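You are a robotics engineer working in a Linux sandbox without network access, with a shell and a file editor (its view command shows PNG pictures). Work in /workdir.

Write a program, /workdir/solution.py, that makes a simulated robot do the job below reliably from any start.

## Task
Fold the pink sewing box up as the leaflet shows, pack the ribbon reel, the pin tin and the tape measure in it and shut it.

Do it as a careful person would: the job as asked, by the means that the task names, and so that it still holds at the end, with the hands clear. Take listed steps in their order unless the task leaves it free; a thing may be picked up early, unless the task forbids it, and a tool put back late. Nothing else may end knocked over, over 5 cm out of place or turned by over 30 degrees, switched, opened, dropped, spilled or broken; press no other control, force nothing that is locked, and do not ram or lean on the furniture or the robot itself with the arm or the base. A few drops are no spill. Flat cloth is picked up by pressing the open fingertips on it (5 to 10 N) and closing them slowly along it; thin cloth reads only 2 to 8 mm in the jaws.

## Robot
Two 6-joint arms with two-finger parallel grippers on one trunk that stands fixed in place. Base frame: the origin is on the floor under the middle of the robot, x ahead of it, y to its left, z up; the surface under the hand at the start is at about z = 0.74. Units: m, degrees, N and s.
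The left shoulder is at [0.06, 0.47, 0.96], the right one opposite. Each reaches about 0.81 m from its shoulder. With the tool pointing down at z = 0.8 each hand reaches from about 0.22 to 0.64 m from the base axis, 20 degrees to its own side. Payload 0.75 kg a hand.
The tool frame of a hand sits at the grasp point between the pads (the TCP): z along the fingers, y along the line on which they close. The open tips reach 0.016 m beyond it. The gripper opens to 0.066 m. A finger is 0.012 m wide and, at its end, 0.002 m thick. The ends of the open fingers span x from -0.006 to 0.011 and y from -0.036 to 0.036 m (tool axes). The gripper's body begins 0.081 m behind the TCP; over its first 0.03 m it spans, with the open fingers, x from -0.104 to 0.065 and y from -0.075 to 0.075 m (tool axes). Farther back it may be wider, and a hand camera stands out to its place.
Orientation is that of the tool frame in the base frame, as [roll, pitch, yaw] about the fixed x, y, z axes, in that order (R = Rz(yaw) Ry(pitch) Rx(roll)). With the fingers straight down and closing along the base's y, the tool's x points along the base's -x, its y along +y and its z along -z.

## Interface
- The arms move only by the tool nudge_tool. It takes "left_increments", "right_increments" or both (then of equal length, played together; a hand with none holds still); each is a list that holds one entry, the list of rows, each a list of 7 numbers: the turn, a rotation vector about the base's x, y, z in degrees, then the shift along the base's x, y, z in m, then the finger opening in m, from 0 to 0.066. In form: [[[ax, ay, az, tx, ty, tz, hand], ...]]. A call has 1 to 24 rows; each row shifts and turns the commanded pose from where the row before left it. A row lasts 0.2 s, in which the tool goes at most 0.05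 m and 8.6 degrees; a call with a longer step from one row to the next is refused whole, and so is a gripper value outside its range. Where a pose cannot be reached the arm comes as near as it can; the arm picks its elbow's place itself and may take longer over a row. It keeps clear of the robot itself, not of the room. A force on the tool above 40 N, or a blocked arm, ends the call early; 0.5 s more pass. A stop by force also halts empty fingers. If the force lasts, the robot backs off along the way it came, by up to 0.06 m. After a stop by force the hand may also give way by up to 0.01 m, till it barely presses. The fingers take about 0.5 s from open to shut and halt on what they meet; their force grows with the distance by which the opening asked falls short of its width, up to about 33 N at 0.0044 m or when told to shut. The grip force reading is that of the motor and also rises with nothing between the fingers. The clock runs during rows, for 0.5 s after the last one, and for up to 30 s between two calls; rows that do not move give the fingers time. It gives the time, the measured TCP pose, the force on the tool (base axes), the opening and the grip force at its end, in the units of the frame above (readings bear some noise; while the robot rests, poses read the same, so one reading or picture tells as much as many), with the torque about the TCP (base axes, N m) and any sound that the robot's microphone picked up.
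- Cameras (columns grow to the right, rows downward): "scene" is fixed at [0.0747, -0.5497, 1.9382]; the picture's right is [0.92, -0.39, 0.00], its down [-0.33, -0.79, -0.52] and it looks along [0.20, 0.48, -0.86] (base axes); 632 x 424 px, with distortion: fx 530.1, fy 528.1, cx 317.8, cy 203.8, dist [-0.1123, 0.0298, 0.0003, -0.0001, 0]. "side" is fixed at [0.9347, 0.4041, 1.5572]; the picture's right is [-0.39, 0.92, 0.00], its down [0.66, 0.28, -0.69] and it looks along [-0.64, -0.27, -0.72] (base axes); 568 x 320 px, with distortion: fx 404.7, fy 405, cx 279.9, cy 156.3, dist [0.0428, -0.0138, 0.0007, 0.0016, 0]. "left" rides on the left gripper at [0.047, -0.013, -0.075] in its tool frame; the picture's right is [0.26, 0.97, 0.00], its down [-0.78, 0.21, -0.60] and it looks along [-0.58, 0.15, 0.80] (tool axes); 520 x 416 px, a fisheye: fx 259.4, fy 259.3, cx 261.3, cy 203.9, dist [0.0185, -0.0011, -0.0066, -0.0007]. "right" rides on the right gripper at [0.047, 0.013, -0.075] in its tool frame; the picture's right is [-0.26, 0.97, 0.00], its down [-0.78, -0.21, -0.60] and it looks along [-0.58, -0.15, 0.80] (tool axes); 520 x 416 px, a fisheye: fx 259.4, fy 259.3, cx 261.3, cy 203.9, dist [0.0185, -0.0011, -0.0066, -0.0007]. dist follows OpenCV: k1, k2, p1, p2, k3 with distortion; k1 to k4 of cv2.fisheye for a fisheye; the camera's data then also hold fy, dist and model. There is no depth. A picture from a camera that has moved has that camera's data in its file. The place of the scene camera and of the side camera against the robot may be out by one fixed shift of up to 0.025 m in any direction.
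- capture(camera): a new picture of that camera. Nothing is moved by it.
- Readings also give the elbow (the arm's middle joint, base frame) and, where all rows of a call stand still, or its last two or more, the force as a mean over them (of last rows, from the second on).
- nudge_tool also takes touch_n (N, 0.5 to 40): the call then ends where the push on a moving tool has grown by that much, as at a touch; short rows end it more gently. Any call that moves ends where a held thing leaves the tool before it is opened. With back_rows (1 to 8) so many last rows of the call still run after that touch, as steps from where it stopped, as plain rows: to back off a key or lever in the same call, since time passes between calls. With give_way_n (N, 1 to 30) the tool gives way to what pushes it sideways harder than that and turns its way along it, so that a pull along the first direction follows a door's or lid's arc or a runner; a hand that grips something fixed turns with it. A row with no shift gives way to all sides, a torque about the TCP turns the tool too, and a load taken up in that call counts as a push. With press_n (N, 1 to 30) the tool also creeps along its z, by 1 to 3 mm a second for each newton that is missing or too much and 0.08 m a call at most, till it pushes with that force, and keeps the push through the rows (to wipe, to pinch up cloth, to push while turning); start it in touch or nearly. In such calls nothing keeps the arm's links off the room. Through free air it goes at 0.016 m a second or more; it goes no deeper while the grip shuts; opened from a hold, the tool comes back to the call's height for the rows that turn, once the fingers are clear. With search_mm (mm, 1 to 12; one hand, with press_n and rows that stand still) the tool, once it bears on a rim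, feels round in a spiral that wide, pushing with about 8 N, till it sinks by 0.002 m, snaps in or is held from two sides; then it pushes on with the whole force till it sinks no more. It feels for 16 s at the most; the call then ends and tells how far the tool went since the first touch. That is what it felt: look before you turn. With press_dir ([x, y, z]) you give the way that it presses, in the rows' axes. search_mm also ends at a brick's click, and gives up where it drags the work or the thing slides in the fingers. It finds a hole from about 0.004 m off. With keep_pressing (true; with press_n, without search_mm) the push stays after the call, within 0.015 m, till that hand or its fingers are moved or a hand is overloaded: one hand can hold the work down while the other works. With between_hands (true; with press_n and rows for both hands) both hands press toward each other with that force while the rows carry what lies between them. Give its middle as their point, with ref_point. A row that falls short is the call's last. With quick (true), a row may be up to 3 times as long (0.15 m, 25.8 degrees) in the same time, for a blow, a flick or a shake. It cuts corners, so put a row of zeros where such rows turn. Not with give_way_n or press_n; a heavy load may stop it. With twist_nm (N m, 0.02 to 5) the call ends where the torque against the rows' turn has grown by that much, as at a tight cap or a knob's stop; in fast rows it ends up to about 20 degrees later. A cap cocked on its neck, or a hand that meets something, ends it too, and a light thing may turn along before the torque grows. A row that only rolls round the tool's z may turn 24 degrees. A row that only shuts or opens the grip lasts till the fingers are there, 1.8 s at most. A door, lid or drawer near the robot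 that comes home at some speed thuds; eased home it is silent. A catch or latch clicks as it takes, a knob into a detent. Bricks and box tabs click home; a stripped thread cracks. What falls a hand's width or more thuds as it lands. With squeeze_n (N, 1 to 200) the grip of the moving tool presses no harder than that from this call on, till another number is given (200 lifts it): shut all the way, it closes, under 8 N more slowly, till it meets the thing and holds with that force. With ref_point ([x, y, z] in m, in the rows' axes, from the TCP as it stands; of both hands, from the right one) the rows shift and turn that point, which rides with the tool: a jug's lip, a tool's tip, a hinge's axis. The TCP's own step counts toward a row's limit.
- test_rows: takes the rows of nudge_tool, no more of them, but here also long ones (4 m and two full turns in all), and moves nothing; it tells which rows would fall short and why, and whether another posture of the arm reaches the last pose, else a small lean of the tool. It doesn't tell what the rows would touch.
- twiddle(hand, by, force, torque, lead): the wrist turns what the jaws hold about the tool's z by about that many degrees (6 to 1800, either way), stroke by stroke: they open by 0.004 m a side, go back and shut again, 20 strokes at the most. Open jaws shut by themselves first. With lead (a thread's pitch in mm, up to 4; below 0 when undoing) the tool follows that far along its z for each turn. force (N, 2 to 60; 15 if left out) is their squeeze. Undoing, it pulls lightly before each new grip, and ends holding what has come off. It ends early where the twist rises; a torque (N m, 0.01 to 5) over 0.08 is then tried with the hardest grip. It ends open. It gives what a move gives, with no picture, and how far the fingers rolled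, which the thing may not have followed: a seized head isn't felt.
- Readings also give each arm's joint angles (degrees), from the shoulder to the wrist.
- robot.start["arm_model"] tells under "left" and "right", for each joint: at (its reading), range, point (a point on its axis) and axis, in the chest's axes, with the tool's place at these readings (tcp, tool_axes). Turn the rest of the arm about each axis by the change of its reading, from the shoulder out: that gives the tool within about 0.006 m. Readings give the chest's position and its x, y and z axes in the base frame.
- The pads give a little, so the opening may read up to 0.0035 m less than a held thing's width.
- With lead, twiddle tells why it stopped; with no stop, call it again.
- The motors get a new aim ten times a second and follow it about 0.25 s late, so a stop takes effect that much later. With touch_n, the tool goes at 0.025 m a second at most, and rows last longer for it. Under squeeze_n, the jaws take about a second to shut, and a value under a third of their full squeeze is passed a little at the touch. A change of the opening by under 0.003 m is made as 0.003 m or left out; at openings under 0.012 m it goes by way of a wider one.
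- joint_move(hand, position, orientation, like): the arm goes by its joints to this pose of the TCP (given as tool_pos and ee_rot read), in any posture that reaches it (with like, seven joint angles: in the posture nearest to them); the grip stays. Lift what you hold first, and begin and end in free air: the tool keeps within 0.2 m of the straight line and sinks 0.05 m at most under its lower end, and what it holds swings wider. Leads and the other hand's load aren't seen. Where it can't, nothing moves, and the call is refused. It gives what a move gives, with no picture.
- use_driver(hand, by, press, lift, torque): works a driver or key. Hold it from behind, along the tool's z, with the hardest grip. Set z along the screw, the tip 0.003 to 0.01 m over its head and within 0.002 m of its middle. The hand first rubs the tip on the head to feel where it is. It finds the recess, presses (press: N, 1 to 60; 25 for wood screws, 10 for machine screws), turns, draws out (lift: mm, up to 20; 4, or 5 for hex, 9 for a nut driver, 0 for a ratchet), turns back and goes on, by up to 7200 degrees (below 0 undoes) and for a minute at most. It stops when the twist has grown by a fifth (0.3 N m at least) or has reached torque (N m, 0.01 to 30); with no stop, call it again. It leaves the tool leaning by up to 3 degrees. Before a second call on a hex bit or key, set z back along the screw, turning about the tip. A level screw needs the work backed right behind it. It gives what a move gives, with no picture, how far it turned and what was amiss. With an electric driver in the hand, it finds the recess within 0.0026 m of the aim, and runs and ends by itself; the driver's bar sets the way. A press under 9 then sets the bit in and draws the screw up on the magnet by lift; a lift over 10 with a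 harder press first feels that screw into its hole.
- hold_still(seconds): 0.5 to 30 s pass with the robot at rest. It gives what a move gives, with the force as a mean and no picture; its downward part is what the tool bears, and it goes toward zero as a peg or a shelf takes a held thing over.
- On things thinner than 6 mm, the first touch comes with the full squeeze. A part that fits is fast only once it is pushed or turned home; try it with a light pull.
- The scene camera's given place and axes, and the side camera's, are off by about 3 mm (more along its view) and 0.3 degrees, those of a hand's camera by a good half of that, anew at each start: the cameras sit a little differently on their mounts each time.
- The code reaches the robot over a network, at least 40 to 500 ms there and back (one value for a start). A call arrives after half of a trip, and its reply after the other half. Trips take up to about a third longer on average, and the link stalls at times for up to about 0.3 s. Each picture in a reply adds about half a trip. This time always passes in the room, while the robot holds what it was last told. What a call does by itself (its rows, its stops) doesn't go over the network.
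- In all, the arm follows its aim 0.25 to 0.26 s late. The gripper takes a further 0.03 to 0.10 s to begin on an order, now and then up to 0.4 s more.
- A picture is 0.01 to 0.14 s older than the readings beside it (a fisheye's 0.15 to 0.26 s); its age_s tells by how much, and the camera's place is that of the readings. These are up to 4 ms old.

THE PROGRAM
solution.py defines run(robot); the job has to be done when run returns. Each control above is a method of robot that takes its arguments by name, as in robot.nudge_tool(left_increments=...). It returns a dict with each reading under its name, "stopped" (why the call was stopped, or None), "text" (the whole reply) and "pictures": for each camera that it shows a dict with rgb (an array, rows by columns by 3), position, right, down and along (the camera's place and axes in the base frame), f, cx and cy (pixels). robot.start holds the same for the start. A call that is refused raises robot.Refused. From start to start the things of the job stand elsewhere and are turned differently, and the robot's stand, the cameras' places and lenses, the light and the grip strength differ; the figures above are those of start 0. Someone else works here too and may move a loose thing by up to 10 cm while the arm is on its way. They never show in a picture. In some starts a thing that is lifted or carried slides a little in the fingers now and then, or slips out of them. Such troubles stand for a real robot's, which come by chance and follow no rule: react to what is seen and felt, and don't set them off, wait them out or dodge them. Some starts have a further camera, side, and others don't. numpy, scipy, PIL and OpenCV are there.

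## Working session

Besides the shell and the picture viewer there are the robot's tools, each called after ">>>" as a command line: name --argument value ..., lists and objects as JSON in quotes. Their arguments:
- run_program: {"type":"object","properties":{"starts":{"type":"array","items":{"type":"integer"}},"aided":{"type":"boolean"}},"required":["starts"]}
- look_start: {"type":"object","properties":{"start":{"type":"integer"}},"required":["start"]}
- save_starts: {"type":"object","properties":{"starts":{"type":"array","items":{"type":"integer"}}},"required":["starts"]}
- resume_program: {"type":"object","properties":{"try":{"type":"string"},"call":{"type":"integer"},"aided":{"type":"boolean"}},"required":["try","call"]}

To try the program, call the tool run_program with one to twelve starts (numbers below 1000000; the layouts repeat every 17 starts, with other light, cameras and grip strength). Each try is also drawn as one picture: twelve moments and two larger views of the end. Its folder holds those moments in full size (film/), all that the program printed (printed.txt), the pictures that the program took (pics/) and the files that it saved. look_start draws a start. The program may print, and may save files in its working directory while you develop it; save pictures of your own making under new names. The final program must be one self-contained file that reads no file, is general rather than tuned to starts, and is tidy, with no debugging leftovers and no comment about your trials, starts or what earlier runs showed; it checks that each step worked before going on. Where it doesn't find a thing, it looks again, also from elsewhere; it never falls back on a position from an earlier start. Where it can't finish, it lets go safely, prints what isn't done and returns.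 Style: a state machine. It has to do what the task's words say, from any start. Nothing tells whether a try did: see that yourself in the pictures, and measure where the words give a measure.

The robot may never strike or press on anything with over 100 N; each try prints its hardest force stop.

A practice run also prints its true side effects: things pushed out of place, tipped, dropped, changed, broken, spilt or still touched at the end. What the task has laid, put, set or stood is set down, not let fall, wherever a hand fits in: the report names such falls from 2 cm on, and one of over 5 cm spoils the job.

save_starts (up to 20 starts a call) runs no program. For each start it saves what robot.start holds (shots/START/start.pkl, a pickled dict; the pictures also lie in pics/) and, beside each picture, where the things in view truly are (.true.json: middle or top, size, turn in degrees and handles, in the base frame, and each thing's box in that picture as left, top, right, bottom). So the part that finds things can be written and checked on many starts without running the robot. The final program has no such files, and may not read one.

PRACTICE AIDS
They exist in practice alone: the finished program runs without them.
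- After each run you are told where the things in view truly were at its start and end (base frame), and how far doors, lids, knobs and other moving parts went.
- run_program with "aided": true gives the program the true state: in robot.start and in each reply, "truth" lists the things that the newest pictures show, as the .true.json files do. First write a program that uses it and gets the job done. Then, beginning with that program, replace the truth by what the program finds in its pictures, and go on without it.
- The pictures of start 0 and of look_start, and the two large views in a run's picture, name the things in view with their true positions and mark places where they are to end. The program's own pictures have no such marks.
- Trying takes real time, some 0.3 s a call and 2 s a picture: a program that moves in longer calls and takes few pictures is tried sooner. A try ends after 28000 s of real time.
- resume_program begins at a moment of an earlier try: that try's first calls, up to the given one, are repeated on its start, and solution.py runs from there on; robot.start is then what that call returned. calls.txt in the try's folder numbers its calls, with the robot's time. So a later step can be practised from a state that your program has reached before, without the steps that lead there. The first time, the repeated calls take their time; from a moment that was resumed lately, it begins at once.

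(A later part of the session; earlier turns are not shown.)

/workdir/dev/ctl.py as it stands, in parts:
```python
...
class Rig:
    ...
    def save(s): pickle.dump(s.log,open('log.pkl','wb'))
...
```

```bash
cd /workdir && sed -n 1,150p src/d_job.py
```

```text
# ---------------------------------------------------------------- the steps

EDGE_HAND = {FAR: 'left', NEAR: 'right'}
YAW_LEEWAY = 4.5
EAR_GOAL = {'back ear': 85, 'front ear': 74}
# Where each notion goes in the box, and the azimuth toward which the hand then leans.
BERTHS = {'ribbon reel': (43, -20, 195), 'pin tin': (-34, -25, 185), 'tape measure': (-10, 38, 235)}
CLOSED_FINGERS = np.array([(x * (6 + 21 * min(z / 57, 1)), y * (2 + 24 * min(z / 57, 1)), -z)
                           for z in range(0, 60, 2) for x in (-1, 1) for y in (-1, 0, 1)])


class Job(Bench):
    """Each state of the machine is a method. Card springs back, so creases are folded well past their goal."""

    def __init__(self, robot):
        super().__init__(robot)
        self.tries, self.done = Counter(), set()
        self.goal = self.settled = self.carried = None
        self.cramped = False

    def calibrate(self):
        """Finds the flat blank and looks at it from several poses with both hands."""
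        cameras = self.cameras = Cameras(self.rig)
        match, self.box = find_box([cameras.view(name) for name in cameras.fixed], Box((0.42, 0.15, 0)), 0.24, 50)
        ahead = np.clip(self.box.place[0], 0.38, 0.44) - 0.4
        tour = {'left': [(0.36, 0.30, 0.24, 5, 120, -10), (0.36, 0.24, 0.16, 35, 110, 0),
                         (0.36, 0.18, 0.18, 25, 150, 50), (0.38, 0.28, 0.18, 20, 90, 170)],
                'right': [(0.36, -0.10, 0.22, 20, -120, 0), (0.36, -0.06, 0.14, 35, -115, -55),
                          (0.36, -0.16, 0.16, 35, -100, 30), (0.33, -0.20, 0.26, 10, -130, -10)]}
        aside = np.clip(self.box.place[1] - 0.13, 0, 0.1)
        for number, stops in enumerate(zip(*tour.values())):
            self.rig.move({hand: [dict(p=np.array([x + ahead, y + aside, TABLE + z]), R=WORLD.leaning(*lean), gap=OPEN)]
                           for hand, (x, y, z, *lean) in zip(tour, stops)}, step=0.04, turn=8, still=2)
            if number == 0:
                match, self.box = find_box([cameras.view(name) for name in (*HANDS, *cameras.fixed)], self.box, 0.15, 30)
                if match < 0.4:
                    raise Fault('the flat box was not found')
            for hand in HANDS:
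                self.box = cameras.sight(hand, self.box)
        if not cameras.agree():
            raise Fault('the views of the flat box do not agree')
        self.homes['box'] = self.box.place
        self.park(*HANDS)
        cameras.settle_fixed(self.box)

    def seek(self, names, middle, reach, from_here=False):
        """Looks for things round a place with the right hand, from other places too if it must."""
        missing = list(names)
        tour = [((0, 0), 200), ((0.08, 0.05), 240), ((-0.06, -0.06), 160), ((0, 0), 260), ((0, 0.15), 240), ((0, 0), 130)]
        for stop in [None] * from_here + tour:
            if stop:
                target = np.array([*np.clip(middle[:2] + stop[0], (0.3, -0.45), (0.56, 0.12)), TABLE])
                self.travel({'right': self.vantage('right', target, stop[1] - self.box.place[2], 0.33)})
            view = self.cameras.view('right')
            found = {name: find_thing(name, view, middle, reach) for name in missing}
            self.places.update({name: place for name, place in found.items() if place is not None})
            missing = [name for name in missing if found[name] is None]
            if not missing:
                return
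        raise Fault(f'not found: {", ".join(missing)}')

    def survey(self):
        """Finds the notions and the tray that they lie on."""
        self.seek(NOTIONS, np.array([0.43, -0.25]), 0.26)
        self.seek(['tray'], np.mean([self.places[name] for name in NOTIONS], axis=0), 0.06)
        self.homes['tray'] = self.places['tray']

    def station(self, step, *details):
        """Where both arms can work on the box in a step, and how many mm it needs free in front of its middle.

        The box keeps to the stretch of table where it was found.
        """
        x = self.homes['box'][0]
        if step in ('crease', 'side'):
            nearer, further = (0.04, 0.015) if details == (FAR,) else (0, 0.06)
            return np.array([np.clip(0.375, x - nearer, x + further), 0.125, 10]), 212
        if step in ('ears', 'square', 'kink', 'front', 'knee') and not self.latched:
            x = np.clip(0.382, x - 0.1, max(x + 0.012, 0.36))
            return np.array([x, 0.13, np.interp(x, [0.36, 0.4], [1, -3])]), 228
        x = np.clip(0.4, x - 0.08, x + 0.04)
        return np.array([x, 0.05, np.interp(x, [0.32, 0.4], [0, 15])]), 160

    def crowding(self, place, front, tray):
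        """How far the box would have to give way to the tray."""
        points = footprint('tray', tray)
        for shift in np.arange(0, 0.25, 0.005):
            u, v, _ = np.abs(Box(place + [0, shift, 0]).local(points)).T
            if not ((u < 100) & (v < front) | (u < 155) & (v < front - 55)).any():
                break
        return np.array([0, shift, 0])

    def drag(self):
        """Drags the tray to its goal under the open fingertips of the right hand."""
        riding = ['tray'] + [name for name in NOTIONS if name not in self.packed]
        self.seek(riding, self.places['tray'], 0.15)
        tray, change = Box(self.places['tray']), (self.goal - self.places['tray']) * [1, 1, 0]

        def pose(v, tilt, turn):
            return tip_at(tray.at(0, v, TRAY_FLOOR / MM), tray.leaning(tilt, tray.toward('right') + turn),
                          0, 6 * (tilt > 0), gap=OPEN)

        options = [(0.05 * abs(v) + 0.1 * tilt + 0.01 * abs(turn), v, tilt, turn)
                   for v in (0, -42, 42, -85, 85) for tilt in (0, 10, 20, 30) for turn in range(-90, 91, 15)]
        way = pose(*self.room('right', skip=['tray']).choose(
            options, lambda *option: [pose(*option), shifted(pose(*option), change + 0.04 * UP)]))
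        self.arrive('right', shifted(way, 0.03 * UP))
        self.tow('right', [way, shifted(way, change)])
        self.seek(riding, tray.place + change, 0.15)

    def clear(self):
        """Pushes the shut box off the place where the tray belongs."""
        way = (self.goal - self.box.place)[1] / MM + 8

        def pose(tilt, v):
            return tip_at(self.box.at(0, v - 98, 15), self.box.leaning(tilt, -90), 0, -6, gap=OPEN)

        tilt, = self.room('right', skip=[*PANELS.keys() - {'base'}, *NOTIONS]).choose(
            [(0.1 * tilt, tilt) for tilt in range(28, 53, 4)], lambda tilt: [pose(tilt, -15), pose(tilt, way)])
        self.arrive('right', pose(tilt, -15))
        self.move('right', pose(tilt, way), pose(tilt, way - 20), step=0.008)
        self.box = self.box.moved([*self.box.at(0, way, 0)[:2], self.box.place[2]])
        self.places = {'tray': self.places['tray']}
        self.look()

    def slide(self):
        """Drags the box to its goal under the open fingertips of the left hand."""
        box, change = self.box, self.goal - self.box.place
        end, lag = box.moved(self.goal), np.clip(0.6 * change[2], -7, 7)  # the box turns less than the fingers
        spots = [(0, 0)] + [spot for spot in ((0, -60), (30, 200), (30, 290))
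                            if abs(change[2]) > YAW_LEEWAY and min(box.at(*spot, 0)[0], end.at(*spot, 0)[0]) > 0.27]

        def pose(spot, tilt, turn, part):
            there = box.moved(box.place + part * change)
            lean = bearing(*(SHOULDER['left'] - box.at(*spot, 0))[:2]) - box.place[2] + turn + part * lag
            return tip_at(there.at(*spot, CARD), there.leaning(tilt, lean), 0, 6 * (tilt > 0), gap=0.06)

        options = [(20 - 100 * length(end.at(*spot, 0) - box.at(*spot, 0)) + 0.1 * tilt + 0.04 * abs(turn), spot, tilt, turn)
                   for spot in spots for tilt in range(0, 46, 5) for turn in range(-60, 61, 15)]
        stance = self.room('left', skip=PANELS.keys() - {'base'}).choose(
            options, lambda *stance: [pose(*stance, part) for part in (0, 1)])
        self.park('right')
        self.arrive('left', shifted(pose(*stance, 0), 0.014 * UP))
        self.glance('left')
        self.tow('left', [pose(*stance, part) for part in np.linspace(0, 1, 5)])
        self.box = end
        self.look()

    def side_edge(self, k, track):
        self.park(EDGE_HAND[k])
        return Edge(self, EDGE_HAND[k], [(141 * k, v * k) for v in (20, 40, 60)], 90 - 90 * k, 16, track,
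```

```bash
cd /workdir && sed -n 476,766p src/d_job.py
```

```text
        self.move('left', *twist(*grip), dict(rows=15), turn=7)
        self.move('left', pose(*grip, 98, 0.5), pose(*grip, 72, 0), dict(gap=0.02, rows=3), pose(*grip, 72, 0, 35), turn=8)
        self.look({'flap': 70, 'back': angles['back']})

    def plan_carry(self, name):
        """The grasp of a notion, the place in the box that it goes to, and the hand's pose there."""
        place, width = self.places[name], NOTIONS[name]
        inside = np.abs(self.box.local(np.array([*place[:2], TABLE]))).max() < 90
        on_tray = np.linalg.norm(footprint('tray', self.places['tray'])[:, :2] - place[:2], axis=1).min() < 0.01
        floor = CARD * MM if inside else TRAY_FLOOR * on_tray
        height = (5 + 0.7 * self.touch['right']) * MM
        others = cKDTree(np.reshape([point[:2] for other in self.packed
                                     for point in footprint(other, self.places[other])], (-1, 2)))
        toward = bearing(*(SHOULDER['right'][:2] - place[:2]))
        round_one = len(THINGS[name][2]) == 1
        leans = toward + np.arange(-90, 91, 30) if round_one else place[2] + np.array([0, 180])

        def grasp(lean, tilt):
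            return dict(p=np.array([*place[:2], TABLE + floor + height]), R=WORLD.leaning(tilt, lean), gap=OPEN)

        def drop(u, v, lean, tilt):
            return dict(p=self.box.at(u, v, CARD) + height * UP, R=self.box.leaning(tilt, lean), gap=width + 0.01)

        def berth(u, v, lean):
            return np.array([*self.box.at(u, v, 0)[:2], self.box.place[2] + lean])

        def fits(*spot):
            """Whether it lies clear there of the other notions and of the way of the wings and the flap."""
            points = footprint(name, berth(*spot))
            u, v, _ = self.box.local(points).T
            return np.abs(u).max() < 78 and -60 < v.min() and v.max() < 82 and others.query(points[:, :2])[0].min() > 0.004

        def poses(lean, tilt, *spot):
            return [shifted(way, rise * UP) for way in (drop(*spot, tilt), grasp(lean, tilt)) for rise in (0, 0.065)]

        spots = [(5 * (owner != name) + 0.15 * np.hypot(du, dv) + 0.04 * abs(turn), u + du, v + dv, facing + turn)
                 for owner, (u, v, facing) in BERTHS.items()
                 for du in (0, -6, 6) for dv in (0, -6, 8) for turn in range(-45, 31, 15)]
        options = [(cost + 0.1 * abs(tilt - 12) + 1 - cos(lean - toward), lean, tilt, *spot)
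                   for cost, *spot in spots if fits(*spot) for tilt in range(0, 37, 4) for lean in leans]
        lean, tilt, *spot = self.room('right', skip=[name, 'tray']).choose(options, poses, 7)
        return grasp(lean, tilt), berth(*spot), drop(*spot, tilt)

    def pack(self, name):
        """Takes a notion and sets it down in the box."""
        width = NOTIONS[name]
        if 'right' in self.busy:
            self.let_go('right')
        self.park('left')
        self.seek([name], self.places[name], 0.14 if self.tries['pack', name] == 1 else 0.4)
        for _ in range(4):
            before = self.places[name]
            self.arrive('right', shifted(self.plan_carry(name)[0], 0.06 * UP))
            self.seek([name], before, 0.13, from_here=True)
            if length((self.places[name] - before)[:2]) < 0.012:
                break
        grasp, berth, drop = self.plan_carry(name)
        if length(self.arms['right'].goal()[0] - grasp['p']) > 0.08:
            self.arrive('right', shifted(grasp, 0.06 * UP))
        self.go('right', shifted(grasp, 0.025 * UP), step=0.015)
        self.move('right', grasp, step=0.006, still=1)
        if self.arms['right'].error()[2] > 0.007:
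            raise Fault(f'the fingers did not get down beside the {name}')
        self.move('right', dict(gap=0), still=2, squeeze_n=22)

        def check_grip():
            if not -0.008 < self.rig.opening('right') - width < 0.008:
                raise Fault(f'the {name} is not in the hand')

        check_grip()
        self.carried = grasp = dict(grasp, gap=0)
        drop = dict(drop, gap=0)
        self.move('right', shifted(grasp, 0.012 * UP, step=0.006), shifted(grasp, 0.035 * UP), step=0.012, laden=True)
        check_grip()
        arm, path = self.arms['right'], []
        postures = np.linspace(*[arm.solve(way['p'] + 0.05 * UP, way['R']) for way in (grasp, drop)], 16)
        for q, place in zip(postures, np.linspace(grasp['p'], drop['p'], 16)):
            place[2] = drop['p'][2] + np.interp(np.abs(self.box.local(place)).max(), [165, 215], [0.066, 0.036])
            path.append(dict(p=place, R=arm.pose(q)[1]))
        self.move('right', *path, laden=True)
        self.carried = drop
        self.go('right', shifted(drop, 0.012 * UP), step=0.015, laden=True)
        self.move('right', shifted(drop, -0.002 * UP, force=-2 * UP), step=0.004, still=2, laden=True)
        check_grip()
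        self.move('right', dict(gap=width + 0.01, force=SLACK), still=2, squeeze_n=200)
        self.carried, self.places[name] = None, berth
        self.lift_off('right')
        self.seek([name], berth, 0.03, from_here=True)
        if length((self.places[name] - berth)[:2]) > 0.02:
            raise Fault(f'the {name} is not in its place')
        self.packed.append(name)

    def athwart(self, out, tilt):
        """Attitude that closes along v, the wrist leaning out toward the lid's side and tilted toward the robot."""
        return about(-self.box.axes[:, 0], out) @ self.box.leaning(tilt, 180)

    def shut(self):
        """The left hand pushes the lid over while the right one bears on the front wall."""
        if 'right' in self.busy:
            self.let_go('right')
        self.look()
        spring, ajar = self.box.angles['lid'], 66
        begin = self.box.angles['back'] + spring

        def push(u, out, tilt, angle, **more):
            back = min(angle - spring, 90)
            box = self.box.folded({'back': back, 'lid': angle - back})
            if angle < 113 - out:
                point = box.on('lid', u, 329, 0) - 0.025 * box.axes @ [0, sin(out - 23), cos(out - 23)]
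            else:
                point = box.on('lid', u, np.interp(angle, [100, 150], [304, 246]), 0)
            return tip_at(point + 0.002 * box.axes[:, 1], self.athwart(out, tilt), 0, 6 * (tilt > 0), gap=0, **more)

        def pushes(*stance):
            return [push(*stance, angle) for angle in (begin - 8, max(begin, 90), max(begin, 120), 90 + ajar)]

        def stop(u, out, tilt):
            point = self.box.at(u, -92.5, 53 + self.touch['right'])
            return tip_at(point, self.athwart(-out, tilt), 0, 6 * (tilt > 0), gap=0)

        options = [(0.2 * abs(out - 42) + 0.05 * abs(tilt - 15) + 0.03 * u, u, out, tilt)
                   for u in (0, 20, 40) for out in (36, 42, 48) for tilt in range(0, 41, 5)]
        stance = self.room('left', skip=LID).choose(options, pushes)
        options = [(0.2 * abs(out - 48) + 0.03 * abs(tilt - 10) - 0.03 * u, u, out, tilt)
                   for u in (0, -20) for out in (44, 48, 52) for tilt in range(0, 41, 5)]
        way = stop(*self.room('right', pushes(*stance)[2:], FRONT + both('front ear')).choose(
            options, lambda *option: [stop(*option)]))
        behind = self.box.axes[:, 1]
        self.arrive('left', shifted(push(*stance, begin - 3), 0.03 * behind))
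        self.arrive('right', shifted(way, 0.012 * UP))
        self.move('right', dict(way, step=0.004), dict(force=-14 * UP, rows=2), still=1)
        self.move('left', *[push(*stance, angle) for angle in np.linspace(begin - 3, 90 + ajar, 24)], step=0.015, still=1)
        if length(self.arms['left'].error()) > 0.01:
            raise Fault('the wings did not go in')
        self.box = self.box.folded({'back': 90, 'lid': ajar})
        self.tuck(stance[2])
        self.box = self.box.folded({'lid': 90, 'flap': 90})
        self.look({'lid': 90})

    def tuck(self, left_tilt):
        """The right hand takes the lid's front corner between its fingers, bends the flap in and presses it home."""
        box, behind, lift = self.box, self.box.axes[:, 1], self.touch['right'] * MM * UP
        ajar = box.angles['lid']

        def on_lid(lid):
            return box.folded({'lid': lid}).on('lid', 0, 307, -0.5) + lift

        def on_flap(lid, flap):
            return box.folded({'lid': lid, 'flap': flap}).on('flap', 0, 354, 0) + lift

        def wide(tilt, lid, **more):
            tool = self.athwart(-16, tilt)
            return tip_at(on_lid(lid), tool, OPEN / 2 / MM * np.sign(tool[:, 1] @ behind), 6 * (tilt > 0), gap=OPEN, **more)

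        def span(tilt, upper, lower, **more):
            tool = self.athwart(-bearing((upper - lower) @ behind, upper[2] - lower[2]), tilt)
            return tip_at((upper + lower) / 2, tool, 0, 6 * (tilt > 0), gap=length(upper - lower), **more)

        def backstop(v, z):
            return tip_at(box.at(0, v, z), self.athwart(22, left_tilt), 0, 6 * (left_tilt > 0))

        tilt, = self.room('right', [self.arms['left'].waypoint()], LID).choose(
            [(0.05 * tilt, tilt) for tilt in range(0, 51, 5)],
            lambda tilt: [shifted(wide(tilt, ajar - 8), -0.05 * behind), wide(tilt, ajar - 8), wide(tilt, ajar + 4)])
        here, ready = self.arms['right'].waypoint(), wide(tilt, ajar - 5)
        self.move('right', dict(force=SLACK, rows=2), shifted(here, -0.05 * here['R'][:, 2]),
                  shifted(ready, 0.02 * UP - 0.05 * behind), shifted(ready, 0.01 * UP), ready,
                  wide(tilt, ajar + 4, step=0.008), still=1)
        self.go('left', shifted(self.arms['left'].waypoint(), 0.025 * UP), backstop(130, 80), backstop(125, 32),
                dict(backstop(101, 32), step=0.008))
        bends = [span(tilt, on_lid(ajar + 4), on_flap(ajar + 4, flap), force=newtons * behind)
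                 for flap, newtons in ((box.angles['flap'], 0), (88, 2), (108, 4))]
        self.rig.move({'right': bends, 'left': [dict(force=-4 * behind, rows=8)]}, step=0.005, turn=4, still=1)
        self.move('right', *[span(tilt, on_lid(lid), on_flap(lid, 108)) for lid in (74, 78, 82.5)], step=0.006, still=1)
        outside = box.at(0, -108, 56) + lift
        self.rig.move({'right': [span(tilt, on_lid(83), outside, force=SLACK, rows=3),
                                 span(tilt, on_lid(90), outside, force=-6 * UP, step=0.004), dict(force=-12 * UP, rows=2)],
                       'left': [dict(force=SLACK, rows=3)]}, still=15)
        self.move('left', backstop(125, 40))
        self.lift_off('right')

    def recover(self):
        """Sets down what is carried, takes both hands off the work and looks at it afresh."""
        carried, self.carried, self.settled = self.carried, None, None
        if carried and self.rig.opening('right') > 0.01:
            self.move('right', *self.route('right', carried)[:2], dict(carried, step=0.008))
        for hand in HANDS:
            self.let_go(hand)
        if ('calibrate',) in self.done:
            self.look(upset=True)


# ---------------------------------------------------------------- the state machine

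MOST_TRIES = {'slide': 20, 'recover': 14, 'kink': 8, 'wrap': 5, 'pack': 6}


def next_step(job):
    """The first step of the leaflet that is still to do, judged by what was last seen; None when all are done."""
    def wanting(state, angle, needed, wished):
        """Whether a crease falls short: of what is needed, or after one try of what is wished."""
        return angle < needed or angle < wished and job.tries[state] < 2

    for state in (('calibrate',), ('survey',)):
        if state not in job.done:
            return state
    angles = job.box.angles
    if not job.latched:
        for k in (NEAR, FAR):
            if ('crease', k) not in job.done:
                return 'crease', k
        for k in (FAR, NEAR):
            if not job.tries['ears', 'back ear'] and wanting(('side', k), angles['side', k], 70, 78):
                return 'side', k
        for kind, goal in EAR_GOAL.items():
            least = min(angles[ear] for ear in both(kind))
            if ('ears', kind) not in job.done or not job.tries['front',] and wanting(('ears', kind), least, 65, goal):
                return 'ears', kind
        for k in (FAR, NEAR):
            if angles['side', k] < 82 and not job.tries['square', k] and not job.tries['front',]:
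                return 'square', k
        if 2 * angles['front'] + angles['top'] + angles['inner'] < 7:
            return ('kink',)
        if angles['top'] + angles['inner'] < 38:
            return ('knee',) if angles['front'] > 28 else ('front',)
        return ('wrap',)
    if angles['back'] + angles['lid'] < 28:
        if wanting(('ears', 'back ear'), min(angles[ear] for ear in both('back ear')), 78, EAR_GOAL['back ear']):
            return 'ears', 'back ear'
        return ('back',)
    if angles['back'] + angles['lid'] < 80:
        for k in (FAR, NEAR):
            if angles['flap'] < 30 and wanting(('wing', k), angles['wing', k], 70, 80):
                return 'wing', k
        if angles['flap'] < 45:
            return ('flap',)
    for name in NOTIONS:
        if name not in job.packed:
            return 'pack', name
    return ('shut',) if angles['back'] + angles['lid'] < 175 else None


def next_state(job):
    """The next step, or first a move of the tray or the box that makes room for it; last, the tray goes back."""
    state = next_step(job)
    if ('survey',) not in job.done:
        return state
    tray, home = job.places['tray'], job.homes['tray']
    if state is None:
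        if length((tray - home)[:2]) < 0.02 or ('drag',) not in job.done:
            return None
        shift = job.crowding(job.box.place, 102, home)
        job.goal = job.box.place + shift if shift.any() else home
        return ('clear',) if shift.any() else ('drag',)
    if job.latched:
        return state
    shift = np.max([job.crowding(*job.station(step), tray) for step in ('side', 'front', 'wrap')], axis=0)
    if shift[1] > 0.032:
        job.goal = tray - shift + [0, 0.01, 0]
        return ('drag',)
    place, front = job.station(*state)
    job.goal = place + job.crowding(place, front, tray)
    miss = job.goal - job.box.place
    leeway = 1.6 if np.array_equal(job.goal, job.settled) else 1
    under_stand = state == ('wrap',) and job.box.cloud()[:, 0].min() < STAND_EDGE + 0.008
    if length(miss[:2]) > 0.014 * leeway or abs(miss[2]) > YAW_LEEWAY * leeway or under_stand or job.cramped:
        job.settled, job.cramped = None, False
        return ('slide',)
    job.settled = job.goal
    return state


def run(robot):
    job = Job(robot)
    state, stuck = next_state(job), None
    while state is not None:
        job.tries[state] += 1
        if job.tries[state] > MOST_TRIES.get(state[0], 4):
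            state, stuck = ('recover',), next_state(job) or state
        step, *details = state
        try:
            getattr(job, step)(*details)
            job.done.add(state)
            state = next_state(job)
        except Fault as fault:
            print(f'{step}: {fault}')
            state, job.cramped = ('recover',), isinstance(fault, Cramped)
        if stuck:
            print('Not finished. This step and those after it are not done:', *stuck)
            return
    print('The box is folded, packed and shut.')
```

```bash
cd /workdir && cat src/c_bench.py
```

```text
# ---------------------------------------------------------------- what all steps share

WORLD = Box((0, 0, 0))
CLEAR = TABLE + 0.1
SIDE_HEIGHT = 49.5
FREE_AHEAD = 0.215  # from the middle of the blank, as it is found, toward the leaflet


class Bench:
    """The robot, what it knows of the things on the table, and its basic moves."""

    def __init__(self, robot):
        self.rig = Rig(robot)
        self.arms, self.cameras = self.rig.arms, Cameras(self.rig)
        self.box, self.places, self.homes, self.packed = None, {}, {}, []
        self.touch = dict.fromkeys(HANDS, 3.0)  # the height (mm) that a hand reads when it is on the table
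        self.busy, self.latched = set(), []

    def move(self, hand, *ways, **options):
        self.rig.move({hand: list(ways)}, **options)

    def go(self, hand, *ways, **options):
        self.rig.go({hand: list(ways)}, **options)

    def tips(self, hand, y=0, x=0):
        place, tool = self.arms[hand].pose()
        return self.box.local(place + tool @ [x, y, 0] * MM)

    def room(self, hand, other_hand=None, skip=(), folds=()):
        """The room left by the other hand's poses, by all things but those to skip, and by the folds to come."""
        if other_hand is None:
            other_hand = [self.arms[name].waypoint() for name in self.busy - {hand}]
        things = np.vstack([self.box.folded(fold).cloud(skip) for fold in ({}, *folds)] + [
            footprint(name, place, TABLE + (TRAY_RIM if name == 'tray' else TRAY_FLOOR + NOTION_HEIGHT))
            for name, place in self.places.items() if name not in skip])
        return Room(self.arms[hand], things[things[:, 2] > TABLE + 0.008], other_hand, self.homes['box'][0] + FREE_AHEAD)

    def route(self, hand, way, lowest=CLEAR):
        return self.room(hand, [self.arms[OTHER[hand]].waypoint()]).route(way, lowest)

    def arrive(self, hand, way, lowest=CLEAR):
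        self.go(hand, *self.route(hand, way, lowest), step=0.04, turn=8)

    def travel(self, goals):
        """Takes the hands that are not yet there to their goals, with no great precision."""
        def away(way, here):
            return length(way['p'] - here['p']) + abs(way['gap'] - here['gap']) + length(way['R'] - here['R']) / 10

        ways = {hand: self.route(hand, way, CLEAR + 0.03)[:2] for hand, way in goals.items()
                if away(way, self.arms[hand].waypoint()) > 0.02}
        if ways:
            self.rig.move(ways, step=0.045, turn=8, still=1)

    def parking(self, hand):
        side = MIRROR[hand]
        place = [0.38, self.box.place[1] + 0.3, TABLE + 0.27] if hand == 'left' else [0.38, -0.27, TABLE + 0.22]
        return dict(p=np.array(place), R=WORLD.leaning(8, -110 * side), gap=OPEN)

    def park(self, *hands):
        self.travel({hand: self.parking(hand) for hand in hands})

    def vantage(self, hand, target, azimuth=180, distance=0.36):
        """A pose from which the hand's camera, on the side of that azimuth, sees the target past the fingers."""
        side = MIRROR[hand]

        def pose(tilt, lean, reach):
            tool = self.box.leaning(tilt, lean, azimuth - lean)
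            camera = target - reach * tool @ [-0.265, -0.066 * side, 0.96]
            return dict(p=camera - tool @ [0.047, 0.013 * side, -0.091], R=tool, gap=OPEN)

        lean = bearing(*(SHOULDER[hand] - target)[:2]) - self.box.place[2]
        options = [(0.2 * tilt + 100 * less, tilt, lean, distance - less)
                   for tilt in range(0, 41, 5) for less in (0, 0.03, 0.06)]
        return pose(*self.room(hand).choose(options, lambda *option: [pose(*option)]))

    def views(self, hands=HANDS):
        fixed = [name for name, pose in self.cameras.fixed.items() if pose]
        return [self.cameras.view(name) for name in (*hands, *fixed)]

    def measure(self, views, expect, upset=False):
        """The best fit of the box. Creases that were just worked, or that fit badly, are tried at other angles too."""
        def fit(box, doubt, loose=()):
            free = {name: 4 for name, angle in box.angles.items() if abs(angle) > 4}
            return self.cameras.outline.fit(views, box, {**free, **dict.fromkeys((*expect, *loose), 12)}, doubt)

        guess = self.box.folded({**dict.fromkeys(self.latched, 90), **expect})
        best = fit(guess, (0.008, 0.008, 3))
        if best.share < 0.7:
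            best = max(best, fit(find_box(views, guess, 0.12, 30)[1], (0.008, 0.008, 3)), key=lambda found: found.merit)
        for name in PANELS:
            others = [expect[name] - 15, expect[name] + 15] if name in expect else []
            if name in best.doubtful and name not in self.latched:
                others += [*range(-20, 111, 26)] if upset or name in expect else [*guess.angles[name] + np.array([-24, 24])]
            for other in others:
                trial = fit(best.box.folded({name: other}), (0.003, 0.003, 1), [name])
                if trial.merit > best.merit + 4 and trial.box.cloud()[:, 2].min() > TABLE - 0.004:
                    best = trial
        return best

    def look(self, expect=None, upset=False):
        """Measures the box's place and creases from above, if need be from several sides."""
        expect = expect or {}
        guess = self.box.folded(expect)
        lid_up = 20 < guess.angles['back'] + guess.angles['lid'] < 90
        target = guess.on('lid', 0, 215) if lid_up else guess.at(0, 0, 20)
        for azimuth in (100, 150, 180) if lid_up else (180, 140, 100):
            goals = {hand: self.parking(hand) for hand in ('right',) if hand not in self.busy}
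            self.travel(goals)
            self.travel({'left': self.vantage('left', target, azimuth)})
            fit = self.measure(self.views(), expect, upset)
            if fit.share > 0.55 and fit.found > 80:
                self.box = fit.box
                return
        raise Fault('the box was not made out')

    def glance(self, hand):
        """Follows a small move of the box, with the hands where they are."""
        fit = self.cameras.outline.fit(self.views([hand]), self.box, {}, (0.005, 0.005, 2))
        if fit.share < 0.45 or length(fit.box.origin - self.box.origin) > 0.015:
            raise Fault('the box has moved')
        self.box = fit.box

    def hold_down(self, hand, spots, gap, other_hand, newtons, folds=()):
        """Presses the box on the table at one of the spots, out of the way of the other hand and of the folds."""
        def pose(u, v, tilt, azimuth):
            return tip_at(self.box.at(u, v, CARD), self.box.leaning(tilt, azimuth), 0, 6 * (tilt > 0), gap=gap)

        options = [(rank + (tilt - 16) ** 2 / 120 + 0.04 * abs(turn), *spot, tilt, self.box.toward(hand) + turn)
                   for rank, spot in enumerate(spots) for tilt in range(0, 55, 6) for turn in range(-60, 61, 15)]
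        arm, room = self.arms[hand], self.room(hand, other_hand, folds=folds)
        way = pose(*room.choose(options, lambda *option: [pose(*option)]))
        self.arrive(hand, shifted(way, 0.014 * UP))
        self.busy.add(hand)
        self.move(hand, dict(way, step=0.005), dict(force=-3 * UP), still=1)
        arm.aim = arm.solve(np.array([*way['p'][:2], arm.pose()[0][2] - MM]), way['R'])
        self.move(hand, dict(force=-newtons * UP, rows=2), still=1)
        self.glance(hand)

    def tow(self, hand, path):
        """Presses the fingertips on what lies under them and drags it along."""
        way = path[-1]['p'] - path[0]['p']
        force = 5 * way / max(length(way), 0.005) - 10 * UP
        self.move(hand, dict(path[0], step=0.005), still=1)
        if self.arms[hand].error()[2] > 0.011:
            raise Fault('something is in the way of the fingers')
        self.move(hand, dict(force=-10 * UP, rows=3), *[dict(way, force=force, step=0.01) for way in path[1:]],
                  dict(force=-5 * UP), turn=2, still=1)
        self.lift_off(hand)

    def ease(self, hand):
        """Takes the push off a hand where it is."""
        self.arms[hand].aim = self.arms[hand].q
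        self.move(hand, dict(force=SLACK, rows=2), still=1)

    def lift_off(self, hand):
        here = self.arms[hand].waypoint()
        self.move(hand, dict(force=SLACK, rows=2), shifted(here, 0.02 * UP, step=0.008), raised(here, CLEAR))
        self.busy.discard(hand)

    def grip_card(self, hand):
        self.move(hand, dict(gap=0, rows=3), still=2)
        if self.rig.opening(hand) < 0.001:
            raise Fault(f'the {hand} hand missed the card')

    def on_front_wall(self, tilt, u, v, z, out=0, **more):
        """Waypoint of the right hand astride the front wall, its wrist leaning out from the box."""
        tool = about(self.box.axes[:, 0], out) @ self.box.leaning(tilt, 180)
        return tip_at(self.box.at(u, v, z + self.touch['right']), tool, 0, 6, **more)

    def steady(self):
        """The right hand takes hold of the finished front wall."""
        if 'right' in self.busy:
            return
        self.park('left')
        options = [(0.1 * abs(tilt - 15) + 0.05 * abs(u), tilt, u, -93.5) for tilt in range(0, 51, 5) for u in (0, -25)]
        spot = self.room('right', skip=FRONT + both('front ear')).choose(
            options, lambda *spot: [self.on_front_wall(*spot, 20, gap=0.03)])
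        self.arrive('right', self.on_front_wall(*spot, 65, gap=0.04))
        self.go('right', self.on_front_wall(*spot, 20), step=0.012)
        self.busy.add('right')
        self.grip_card('right')
        self.move('right', dict(force=-8 * UP, rows=2))

    def let_go(self, hand):
        """Opens the hand, draws it back along its fingers and takes it up."""
        self.ease(hand)
        here = dict(self.arms[hand].waypoint(), gap=max(self.arms[hand].gap, self.rig.opening(hand) + 0.02))
        back = shifted(here, -0.035 * here['R'][:, 2], step=0.012)
        self.move(hand, dict(here, rows=3), back, raised(back, CLEAR), still=1, squeeze_n=200)
        self.arms[hand].learn_bias()
        self.busy.discard(hand)


class Edge:
    """One fingertip of an open hand at an edge of the card. s is mm outward from the edge, z is mm up."""

    def __init__(self, bench, hand, spots, azimuth, out, track, skip=()):
        """Picks a spot and an attitude, leaning out by about out, in which the hand can follow the track."""
        self.bench, self.hand, self.azimuth = bench, hand, azimuth
        self.bias = np.zeros(2)

        def poses(*stance):
            self.stance = stance
            return [self.at(s, z) for s, z in track]

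        options = [(rank + 0.4 * abs(lean - out) + 0.5 * max(12 - lean, 0) + 0.06 * abs(tilt - 20), spot, lean, tilt, side)
                   for rank, spot in enumerate(spots) for lean in out + np.array([8, 0, -4, -8, -12])
                   for tilt in range(0, 53, 4) for side in (90, -90)]
        self.poses = poses(*bench.room(hand, skip=skip).choose(options, poses))

    @property
    def outward(self):
        return self.bench.box.axes @ heading(self.azimuth)

    def fingertip(self):
        _, out, tilt, side = self.stance
        tool = about(np.cross(UP, self.outward), out) @ self.bench.box.leaning(tilt, self.azimuth + side)
        return tool, OPEN / 2 / MM * np.sign(tool[:, 1] @ self.outward), 6 * (tilt > 0)

    def at(self, s, z, **more):
        point = self.bench.box.at(*self.stance[0], z + self.bias[1]) + (s + self.bias[0]) * MM * self.outward
        return tip_at(point, *self.fingertip(), gap=OPEN, **more)

    def now(self):
        u, v, z = self.bench.tips(self.hand, *self.fingertip()[1:]) - [*self.stance[0], 0]
        return np.array([heading(self.azimuth)[:2] @ [u, v], z]) - self.bias

    def push(self, angle, inward, onward):
        return -inward * self.outward + onward * (cos(angle) * UP - sin(angle) * self.outward)

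    def arc(self, width, angle, radius, inward, onward=0, **more):
        """The fingertip at that radius on the back of a panel of that width which stands at the angle."""
        s, z = radius * cos(angle) + CARD / 2 * sin(angle) - width, radius * sin(angle) + CARD / 2 * (1 - cos(angle))
        return self.at(s, z, force=self.push(angle, inward, onward), **more)

    def ramp(self, width, angle, depth, inward, **more):
        """The panel's edge lying on the finger's face, that far from its tip."""
        out = self.stance[1]
        s, z = width * (cos(angle) - 1) - depth * sin(out), CARD / 2 + width * sin(angle) - depth * cos(out)
        return self.at(s, z, force=self.push(angle, inward, 1.5), **more)

    def move(self, *ways, brace=None):
        """With brace, the hand that holds the box leans against the push with so many newtons."""
        ways, other = {self.hand: list(ways)}, OTHER[self.hand]
        if brace is not None:
            ways[other] = [dict(force=brace * self.outward + self.bench.arms[other].force[2] * UP, rows=3)]
        self.bench.rig.move(ways, still=1)

    def land(self):
        """Sets the fingertip on the table beside the edge and notes the height that it reads there."""
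        self.bench.arrive(self.hand, self.at(10, 14))
        self.bench.move(self.hand, self.at(10, -3, step=0.004), still=2)
        if not -3 < self.now()[1] < 11:
            raise Fault('the fingertip did not find the table')
        self.bias[1] = self.bench.touch[self.hand] = self.now()[1]

    def bear_on(self, newtons):
        """Pushes on the cut edge, hard enough to lift it by friction."""
        self.move(self.at(10, 0, force=-2 * UP), self.at(0, 0, step=0.003),
                  self.at(0, 0, force=-newtons * self.outward - UP, rows=3), brace=0.6 * newtons)
        self.bias[0] += self.now()[0]
```

```bash
cd /workdir && ls runs/056_start305 runs/056_start305/film && ls runs/056_start305/pics | tail -24 && tail -32 runs/056_start305/calls.txt | cut -c1-200; cat dev/harness.py | head -120; cat ov.sh sec.sh
```

```text
runs/056_start305:
calls.txt
film
film.png
pics
printed.txt
solution.py

runs/056_start305/film:
00_0s.png
01_77s.png
02_132s.png
03_266s.png
04_385s.png
05_484s.png
06_612s.png
07_684s.png
08_749s.png
09_861s.png
10_941s.png
11_1074s.png
615_scene.json
615_scene.png
616_side.json
616_side.png
634_left.json
634_left.png
635_right.json
635_right.png
636_scene.json
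636_scene.png
637_side.json
637_side.png
644_left.json
644_left.png
645_right.json
645_right.png
646_scene.json
646_scene.png
647_side.json
647_side.png
649_right.json
649_right.png
656_right.json
656_right.png
589 1020.1 s nudge_tool
590 1023.0 s nudge_tool
591 1025.2 s nudge_tool
592 1030.8 s nudge_tool
593 1032.5 s nudge_tool
594 1033.5 s nudge_tool
595 1035.4 s nudge_tool
596 1038.1 s nudge_tool
597 1040.6 s nudge_tool
598 1040.7 s capture
599 1041.0 s capture
600 1041.2 s capture
601 1041.4 s capture
602 1045.6 s nudge_tool
603 1046.6 s nudge_tool
604 1047.7 s nudge_tool
605 1050.9 s nudge_tool
606 1053.8 s nudge_tool
607 1055.1 s nudge_tool
608 1055.2 s capture
609 1055.5 s capture
610 1055.7 s capture
611 1056.0 s capture
612 1058.8 s nudge_tool
613 1058.9 s capture
614 1061.7 s nudge_tool
615 1062.8 s nudge_tool
616 1064.9 s nudge_tool
617 1069.2 s nudge_tool
618 1071.6 s nudge_tool
619 1073.3 s nudge_tool
620 1073.4 s capture


# ================================================================ development harness (never in the final build)
import base64 as _b64, pickle as _pk, sys as _sys, time as _time, traceback as _tb, copy as _copy, zlib as _z
np.set_printoptions(precision=1, suppress=True, linewidth=250)
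_NAMES = {'front wall': 'front', 'wall top': 'top', 'inner wall': 'inner', 'back wall': 'back', 'lid': 'lid', 'lid flap': 'flap'}
for _k, _n in ((-1, 'left'), (1, 'right')):
    _NAMES.update({_n + ' side': ('side', _k), _n + ' front ear': ('front ear', _k), _n + ' back ear': ('back ear', _k), _n + ' lid wing': ('wing', _k)})
_STEPS = 'calibrate survey slide crease side ears square kink front knee wrap drag clear back wing flap pack shut recover'.split()
class _D: n = 0; out = []; truth = {}; fresh = set(); views = []; looks = []; states = {}; job = None; mock = False; t = 0; state = ''; last = None; cpu = 0; stop = None
def _short(n): return n[:2] if isinstance(n, str) else n[0][0] + '-+'[n[1] > 0]
def _P(*a): _D.out.append(' '.join(str(x) for x in a))
def _tbox():
    b = _D.truth.get('pink sewing box')
    if b is None: return None
    ang = {_NAMES[n[16:]]: t['now'] for n, t in _D.truth.items() if n[16:] in _NAMES}
    return Box((*b['centre'][:2], b['yaw']), ang)
def _bs(b, ref=None):
    if b is None: return ''
    fresh = {_NAMES[n[16:]] for n in _D.fresh if n[16:] in _NAMES}
    s = '(%.0f %.0f %.1f)' % (b.place[0] * 1e3, b.place[1] * 1e3, b.place[2])
    if ref is not None: s += ' d(%.0f %.0f %.1f)' % tuple((b.place - ref.place) * [1e3, 1e3, 1])
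    for n, a in b.angles.items():
        if abs(a) > 2.5 or ref is not None and abs(ref.angles[n]) > 2.5:
            s += ' %s%.0f' % (_short(n) + ':', a) + ('' if ref is None else ('/' if n in fresh else '?') + '%.0f' % ref.angles[n])
    return s
class _Counted:
    def __init__(s, r): s.r = r; s.start = r.start; s.Refused = r.Refused; s.see(r.start)
    def see(s, rep):
        for t in rep.get('truth') or []: _D.truth[t['name']] = t; _D.fresh.add(t['name'])
        if 'left_tool_pos' in rep: _D.last = {k: v for k, v in rep.items() if k not in ('pictures', 'arm_model', 'truth')}
        _D.t = rep.get('time_s', _D.t)
    def __getattr__(s, k):
        f = getattr(s.r, k)
        def call(*a, **kw):
            _D.n += 1
            if k != 'capture': _D.fresh = set()
            rep = f(*a, **kw); s.see(rep)
            if rep.get('stopped'): _P('   !! STOP', _D.n, rep['text'][:260].replace('\n', ' | '))
            odd = [l for l in rep.get('text', '').split('\n') if l.strip() and not re.match(r'(time_s|left_|right_|chest |truth)', l) and 'heard' not in l]
            if odd and k != 'capture' and not rep.get('stopped'): _P('   ?? TEXT', _D.n, ' | '.join(odd)[:240])
            heard = re.search(r'[^\n.]*heard[^\n.]*', rep.get('text', ''))
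            if heard: _P('   !! SOUND', _D.n, heard[0][-80:])
            return rep
        return call
def _where():
    f, o = _sys._getframe(2), []
    while f and f.f_code.co_name not in ('run', '_step'):
        if f.f_code.co_name not in ('move', 'go', '_move', '_log'): o.append('%s:%d' % (f.f_code.co_name, f.f_lineno))
        f = f.f_back
    return '<'.join([x.split(':')[0] for x in o[:-1]] + o[-1:])
_move0 = Rig.move
def _move(s, ways, *a, **k):
    w = _where(); _D.where = w
    try: _move0(s, ways, *a, **k)
    finally:
        job, t = _D.job, _tbox(); o = '  %d %.0fs %s' % (_D.n, _D.t, w)
        for h in HANDS:
            if h in ways or h in job.busy:
                b = job.box or WORLD; arm = s.arms[h]
                o += ' |%s %s e%s F%s w%.1f' % (h[0].upper(), b.local(arm.pose()[0]).round().astype(int), (arm.error() @ b.axes * 1e3).round().astype(int), (np.array(s.reply[h + '_wrist_force']) @ b.axes).round().astype(int), s.opening(h) * 1e3)
        if t is not None and not _D.mock:
            p = getattr(_D, 'prev', t); d = (t.place - p.place) * [1e3, 1e3, 1]; o += ' ||'
            if np.abs(d).max() > 1.1: o += ' box+%s' % d.round().astype(int)
            if _D.truth['pink sewing box'].get('tilt', 0) > 1: o += ' tilt%s' % _D.truth['pink sewing box']['tilt']
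            o += ''.join(' %s:%.0f' % (_short(n), x) for n, x in t.angles.items() if abs(x - p.angles[n]) > 2)
            _D.prev = Box(t.place if np.abs(d).max() > 1.1 else p.place, {n: x if abs(x - p.angles[n]) > 2 else p.angles[n] for n, x in t.angles.items()})
        _P(re.sub(r'\[ +', '[', re.sub(r'(?<=\S)  +', ' ', o)))
Rig.move = _move
_view0 = Cameras.view
def _view(s, name):
    v = _view0(s, name); v.number = len(_D.views)
    lens = {k: x for k, x in v.lens.items() if k != 'rgb'}
    _D.views.append(dict(call=_D.n, cam=name, state=_D.state, where=_where(), lens=lens, png=cv2.imencode('.png', np.asarray(v.lens['rgb']))[1], pose=(v.origin, v.axes), doubt=v.doubt, white=v.white, clear=cv2.imencode('.png', np.uint8(v.clear))[1], truth=dict(_D.truth), fresh=set(_D.fresh), q={h: (a.q, a.offset, a.gap) for h, a in s.rig.arms.items()}))
    return v
Cameras.view = _view
def _wrap(cls, name, after):
    f = getattr(cls, name)
    def _log(s, *a, **k):
        first, before, t0 = len(_D.views), getattr(s, 'box', None), _time.process_time()
        r = f(s, *a, **k); after(s, r, first, before, _time.process_time() - t0, *a, **k); return r
    setattr(cls, name, _log)
def _measured(s, fit, first, before, cpu, views, expect, *a, **k):
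    _P('  LOOK %d v%d share %.2f found %d cpu %.1f' % (len(_D.looks), views[0].number, fit.share, fit.found, cpu), _bs(fit.box, _tbox()))
    _D.looks.append(dict(views=[v.number for v in views], before=(before.place, before.angles), expect=expect, after=(fit.box.place, fit.box.angles), state=_D.state))
_wrap(Bench, 'measure', _measured)
_wrap(Bench, 'glance', lambda s, r, first, before, cpu, *a, **k: _D.mock or _P('  glance v%d' % first, (s.box.place - before.place) * [1e3, 1e3, 1], 'vs truth', '' if _tbox() is None else (s.box.place - _tbox().place) * [1e3, 1e3, 1]))
_wrap(Cameras, 'sight', lambda s, r, first, before, cpu, hand, *a: _P('  sight v%d' % first, hand, len(s.sightings), 'discord %.1f' % s.discord, np.degrees(s.errors[hand][:6]), _bs(r, _tbox())))
_choose0 = Room.choose
def _choose(s, options, poses, *a, **k):
    w = _where(); t0 = _time.process_time()
    try: r = _choose0(s, options, poses, *a, **k)
    except Fault:
        if options:
            rank = sorted([(min((v, n) for way in poses(*o[1:]) for n, v in s.margins(way).items()), o[1:]) for o in options[::max(1, len(options) // 150)]], key=lambda x: -x[0][0])
            _P('   !! NOROOM', w, [(round(m[0]), m[1], _tidy(o)) for m, o in rank[:3]])
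        raise
    cpu = _time.process_time() - t0; m = min((v, n) for way in poses(*r) for n, v in s.margins(way).items())
    _P('   choose', w, s.arm.hand, _tidy(r), '%.0f %s' % m, 'cpu %.1f' % cpu, '!! TIGHT' * bool(m[0] < 2)); return r
def _tidy(o): return str([np.round(x).astype(int).tolist() for x in o]).replace(',', '')
Room.choose = _choose
_find0 = find_thing
def find_thing(name, view, middle, reach, *a, **k):
    r = _find0(name, view, middle, reach, *a, **k); t = _D.truth.get(name.replace('tray', 'notions tray'))
    _P('  find', name, 'v%d' % view.number, None if r is None else r * [1e3, 1e3, 1], 'truth', t and (np.array(t['centre']) * 1e3, t['yaw'], t.get('tilt'))); return r
class _Stop(Exception): pass
def _snapshot(job):
    return _copy.deepcopy(dict(n=_D.n, job={k: v for k, v in job.__dict__.items() if k not in ('rig', 'arms', 'cameras', 'box')}, box=job.box and (job.box.place, job.box.angles), arms={h: a.__dict__ for h, a in job.arms.items()},
                cameras={k: v for k, v in job.cameras.__dict__.items() if k not in ('rig', 'outline')}, clicks=job.rig.clicks, truth=_D.truth, last=_D.last))
def _stepper(name):
    f = getattr(Job, name)
    def _step(job, *a):
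        if _sys._getframe(1).f_code.co_name != 'run': return f(job, *a)
        _D.state = ' '.join(map(str, (name, *a))); snap = _snapshot(job); snap['job']['tries'][(name, *a)] -= 1; _D.states[_D.n] = snap
        _P('== call %d %.0fs %s' % (_D.n, _D.t, _D.state), job.goal * [1e3, 1e3, 1] if name in ('slide', 'drag', 'clear') else '')
        if name == _UNTIL or name == 'recover' and job.tries['recover',] > _FAULTS: raise _Stop
        try: return f(job, *a)
        except Fault as e: _P('   !! FAULT', _D.state, e, [x.lineno for x in _tb.extract_tb(e.__traceback__)][1:]); raise
    setattr(Job, name, _step)
for _n in _STEPS:
#!/bin/bash
# ov.sh RUN: the sequence of states and all anomalies
for r in /workdir/runs/$1_*; do echo "${r##*/}: $(grep '^== call' $r/out.txt | sed -E 's/== call [0-9]* [0-9]*s //; s/ *\[.*//; s/ $//; s/(pack|ears) (.)[a-z ]*/\1\2/; s/ //' | tr '\n' ' ')"; grep '!!' $r/out.txt | grep -v 'click, click' | sed 's/: the force on the tool.*//; s/cpu.*//; s/time_s.*//' | cut -c1-150; done
#!/bin/bash
# sec.sh RUN_START 'step regex' [nth]: prints the log of a step, without arrivals
awk -v pat="$2" -v nth="${3:-0}" '/^== /{p=0; if ($0 ~ "s "pat) {n++; p=(nth==0||n==nth)}} p' /workdir/runs/$1/out.txt | grep -vE "${X:-arrive<|travel<|choose vantage|hold_down<|lift_off<|glance}" | sed -E "s/time_s.*//; s/found [0-9]* cpu [0-9.]*//; s/: the force on the tool.*//; s/ cpu [0-9.]+//; ${S:-}" | cut -c1-${W:-190}
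```

```bash
cd /workdir && python3 - <<'E'
from PIL import Image
d='runs/056_start305/pics/'
ims=[Image.open(d+n) for n in ('634_left.png','644_left.png','637_side.png','647_side.png','636_scene.png','646_scene.png')]
W=Image.new('RGB',(1280,416+320+424))
y=0
for i in range(0,6,2):
    W.paste(ims[i],(0,y));W.paste(ims[i+1],(640,y));y+=ims[i].height
W.save('/tmp/c305.png')
E
./sec.sh 055_start84 'shut|clear|drag' | tail -42; ./sec.sh 055_start91 'clear' | tail -22
```

```text
   ?? TEXT 531 left joints allow a turn about the tool's z of: [200.0, -150.0]
  531 888s tuck<shut:1729 |L [6 103 31] e[0 2 -2] F[-7 8 3] w0.0 ||
   ?? TEXT 532 left joints allow a turn about the tool's z of: [200.0, -150.0]
  532 889s tuck<shut:1729 |L [6 99 34] e[0 -2 1] F[-1 2 -5] w0.0 ||
   ?? TEXT 533 left joints allow a turn about the tool's z of: [200.0, -150.0]
  533 890s tuck<shut:1729 |L [6 101 32] e[0 0 0] F[8 -8 -6] w0.0 ||
   ?? TEXT 534 left joints allow a turn about the tool's z of: [200.0, -150.0] | right joints allow a turn about the tool's z of: [170.0, -180.0]
  534 893s tuck<shut:1729 |L [6 101 33] e[0 -1 0] F[1 1 -6] w0.0 |R [4 -61 106] e[-2 5 6] F[14 4 -3] w29.9 || box+[-2 0 0] fl:120
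   ?? TEXT 535 right joints allow a turn about the tool's z of: [200.0, -150.0]
  535 895s tuck<shut:1729 |R [0 -66 67] e[-6 6 4] F[4 -1 4] w30.1 || li:80
   ?? TEXT 536 left joints allow a turn about the tool's z of: [200.0, -150.0] | right joints allow a turn about the tool's z of: [130.0, -210.0]
   ?? TEXT 537 left joints allow a turn about the tool's z of: [200.0, -150.0] | right joints allow a turn about the tool's z of: [130.0, -210.0]
  537 902s tuck<shut:1729 |L [6 101 33] e[0 -1 0] F[5 -6 -6] w0.0 |R [2 -88 48] e[-4 -2 -8] F[-16 -12 8] w44.4 || li:92 fl:89
   ?? TEXT 538 left joints allow a turn about the tool's z of: [190.0, -150.0]
  538 903s tuck<shut:1729 |L [5 124 40] e[-1 -1 -1] F[8 -8 -7] w0.0 ||
   ?? TEXT 539 right joints allow a turn about the tool's z of: [130.0, -210.0]
   ?? TEXT 540 right joints allow a turn about the tool's z of: [210.0, -130.0]
   ?? TEXT 541 left joints allow a turn about the tool's z of: [240.0, -110.0]
  LOOK 24 v178 share 0.88  (423 53 10.8) d(-3 1 -0.2) fr:89/90 to:87/82 in:88/97 ba:90/90 li:92/92 fl:90/88 s+:93/90 f+:91?90 b+:94/93 w+:79/88 s-:90/89 f-:91?90 b-:91/90 w-:88/88
== call 545 910s clear [423.2 127.5  10.8]
   choose clear:1237 right [28] 14 reach 
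   ?? TEXT 546 right joints allow a turn about the tool's z of: [260.0, -90.0]
   ?? TEXT 547 right joints allow a turn about the tool's z of: [260.0, -90.0]
   ?? TEXT 548 right joints allow a turn about the tool's z of: [240.0, -100.0]
  548 919s clear:1240 |R [1 -39 13] e[1 1 1] F[16 11 -6] w63.6 ||
   ?? TEXT 549 right joints allow a turn about the tool's z of: [210.0, -130.0]
   ?? TEXT 550 left joints allow a turn about the tool's z of: [230.0, -110.0]
  LOOK 25 v182 share 0.88  (409 130 10.7) d(-2 1 0.7) fr:88/90 to:90/82 in:90/97 ba:91/90 li:91/92 fl:90/88 s+:94/90 f+:90?90 b+:94?93 w+:76/88 s-:95/89 f-:91?90 b-:91?90 w-:88/88
== call 554 923s drag [ 430.6 -117.7   57. ]
   ?? TEXT 555 right joints allow a turn about the tool's z of: [160.0, -190.0]
  find tray v186 [ 433.  -247.5   57. ] truth (array([ 434., -247.,  744.]), -124.0, 0)
   choose drag:1224 right [0 0 0] 59 reach 
   ?? TEXT 557 right joints allow a turn about the tool's z of: [170.0, -170.0]
   ?? TEXT 558 right joints allow a turn about the tool's z of: [170.0, -170.0]
   ?? TEXT 559 right joints allow a turn about the tool's z of: [170.0, -170.0]
   ?? TEXT 560 right joints allow a turn about the tool's z of: [170.0, -170.0]
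  560 933s tow<drag:1227 |R [-49 -377 3] e[-2 -2 -1] F[-2 0 6] w63.6 ||
   ?? TEXT 561 right joints allow a turn about the tool's z of: [160.0, -190.0]
  561 938s tow<drag:1227 |R [-28 -247 3] e[-4 0 -1] F[-10 -5 8] w66.0 ||
   ?? TEXT 562 right joints allow a turn about the tool's z of: [160.0, -190.0]
   ?? TEXT 563 right joints allow a turn about the tool's z of: [140.0, -200.0]
  find tray v187 [ 428.2 -115.2   57. ] truth (array([ 431., -114.,  744.]), -123.0, 0)
== call 582 1121s clear [409.4  63.9  10.1]
   choose clear:1237 right [28] 34 things 
   ?? TEXT 583 right joints allow a turn about the tool's z of: [260.0, -90.0]
   ?? TEXT 584 right joints allow a turn about the tool's z of: [260.0, -90.0]
   ?? TEXT 585 right joints allow a turn about the tool's z of: [260.0, -90.0]
   ?? TEXT 586 right joints allow a turn about the tool's z of: [260.0, -90.0]
  586 1132s clear:1240 |R [1 -103 15] e[1 -3 2] F[13 7 -6] w63.7 ||
   ?? TEXT 587 right joints allow a turn about the tool's z of: [210.0, -130.0]
  LOOK 27 v194 share 0.77  (407 63 10.0) d(-9 14 -0.0) fr:92/90 to:92/82 in:90/98 ba:89/89 li:92/93 fl:90/87 s+:95/90 f+:90?90 b+:91?91 w+:87?88 s-:96/90 f-:90?90 b-:90?91 w-:86/88
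```

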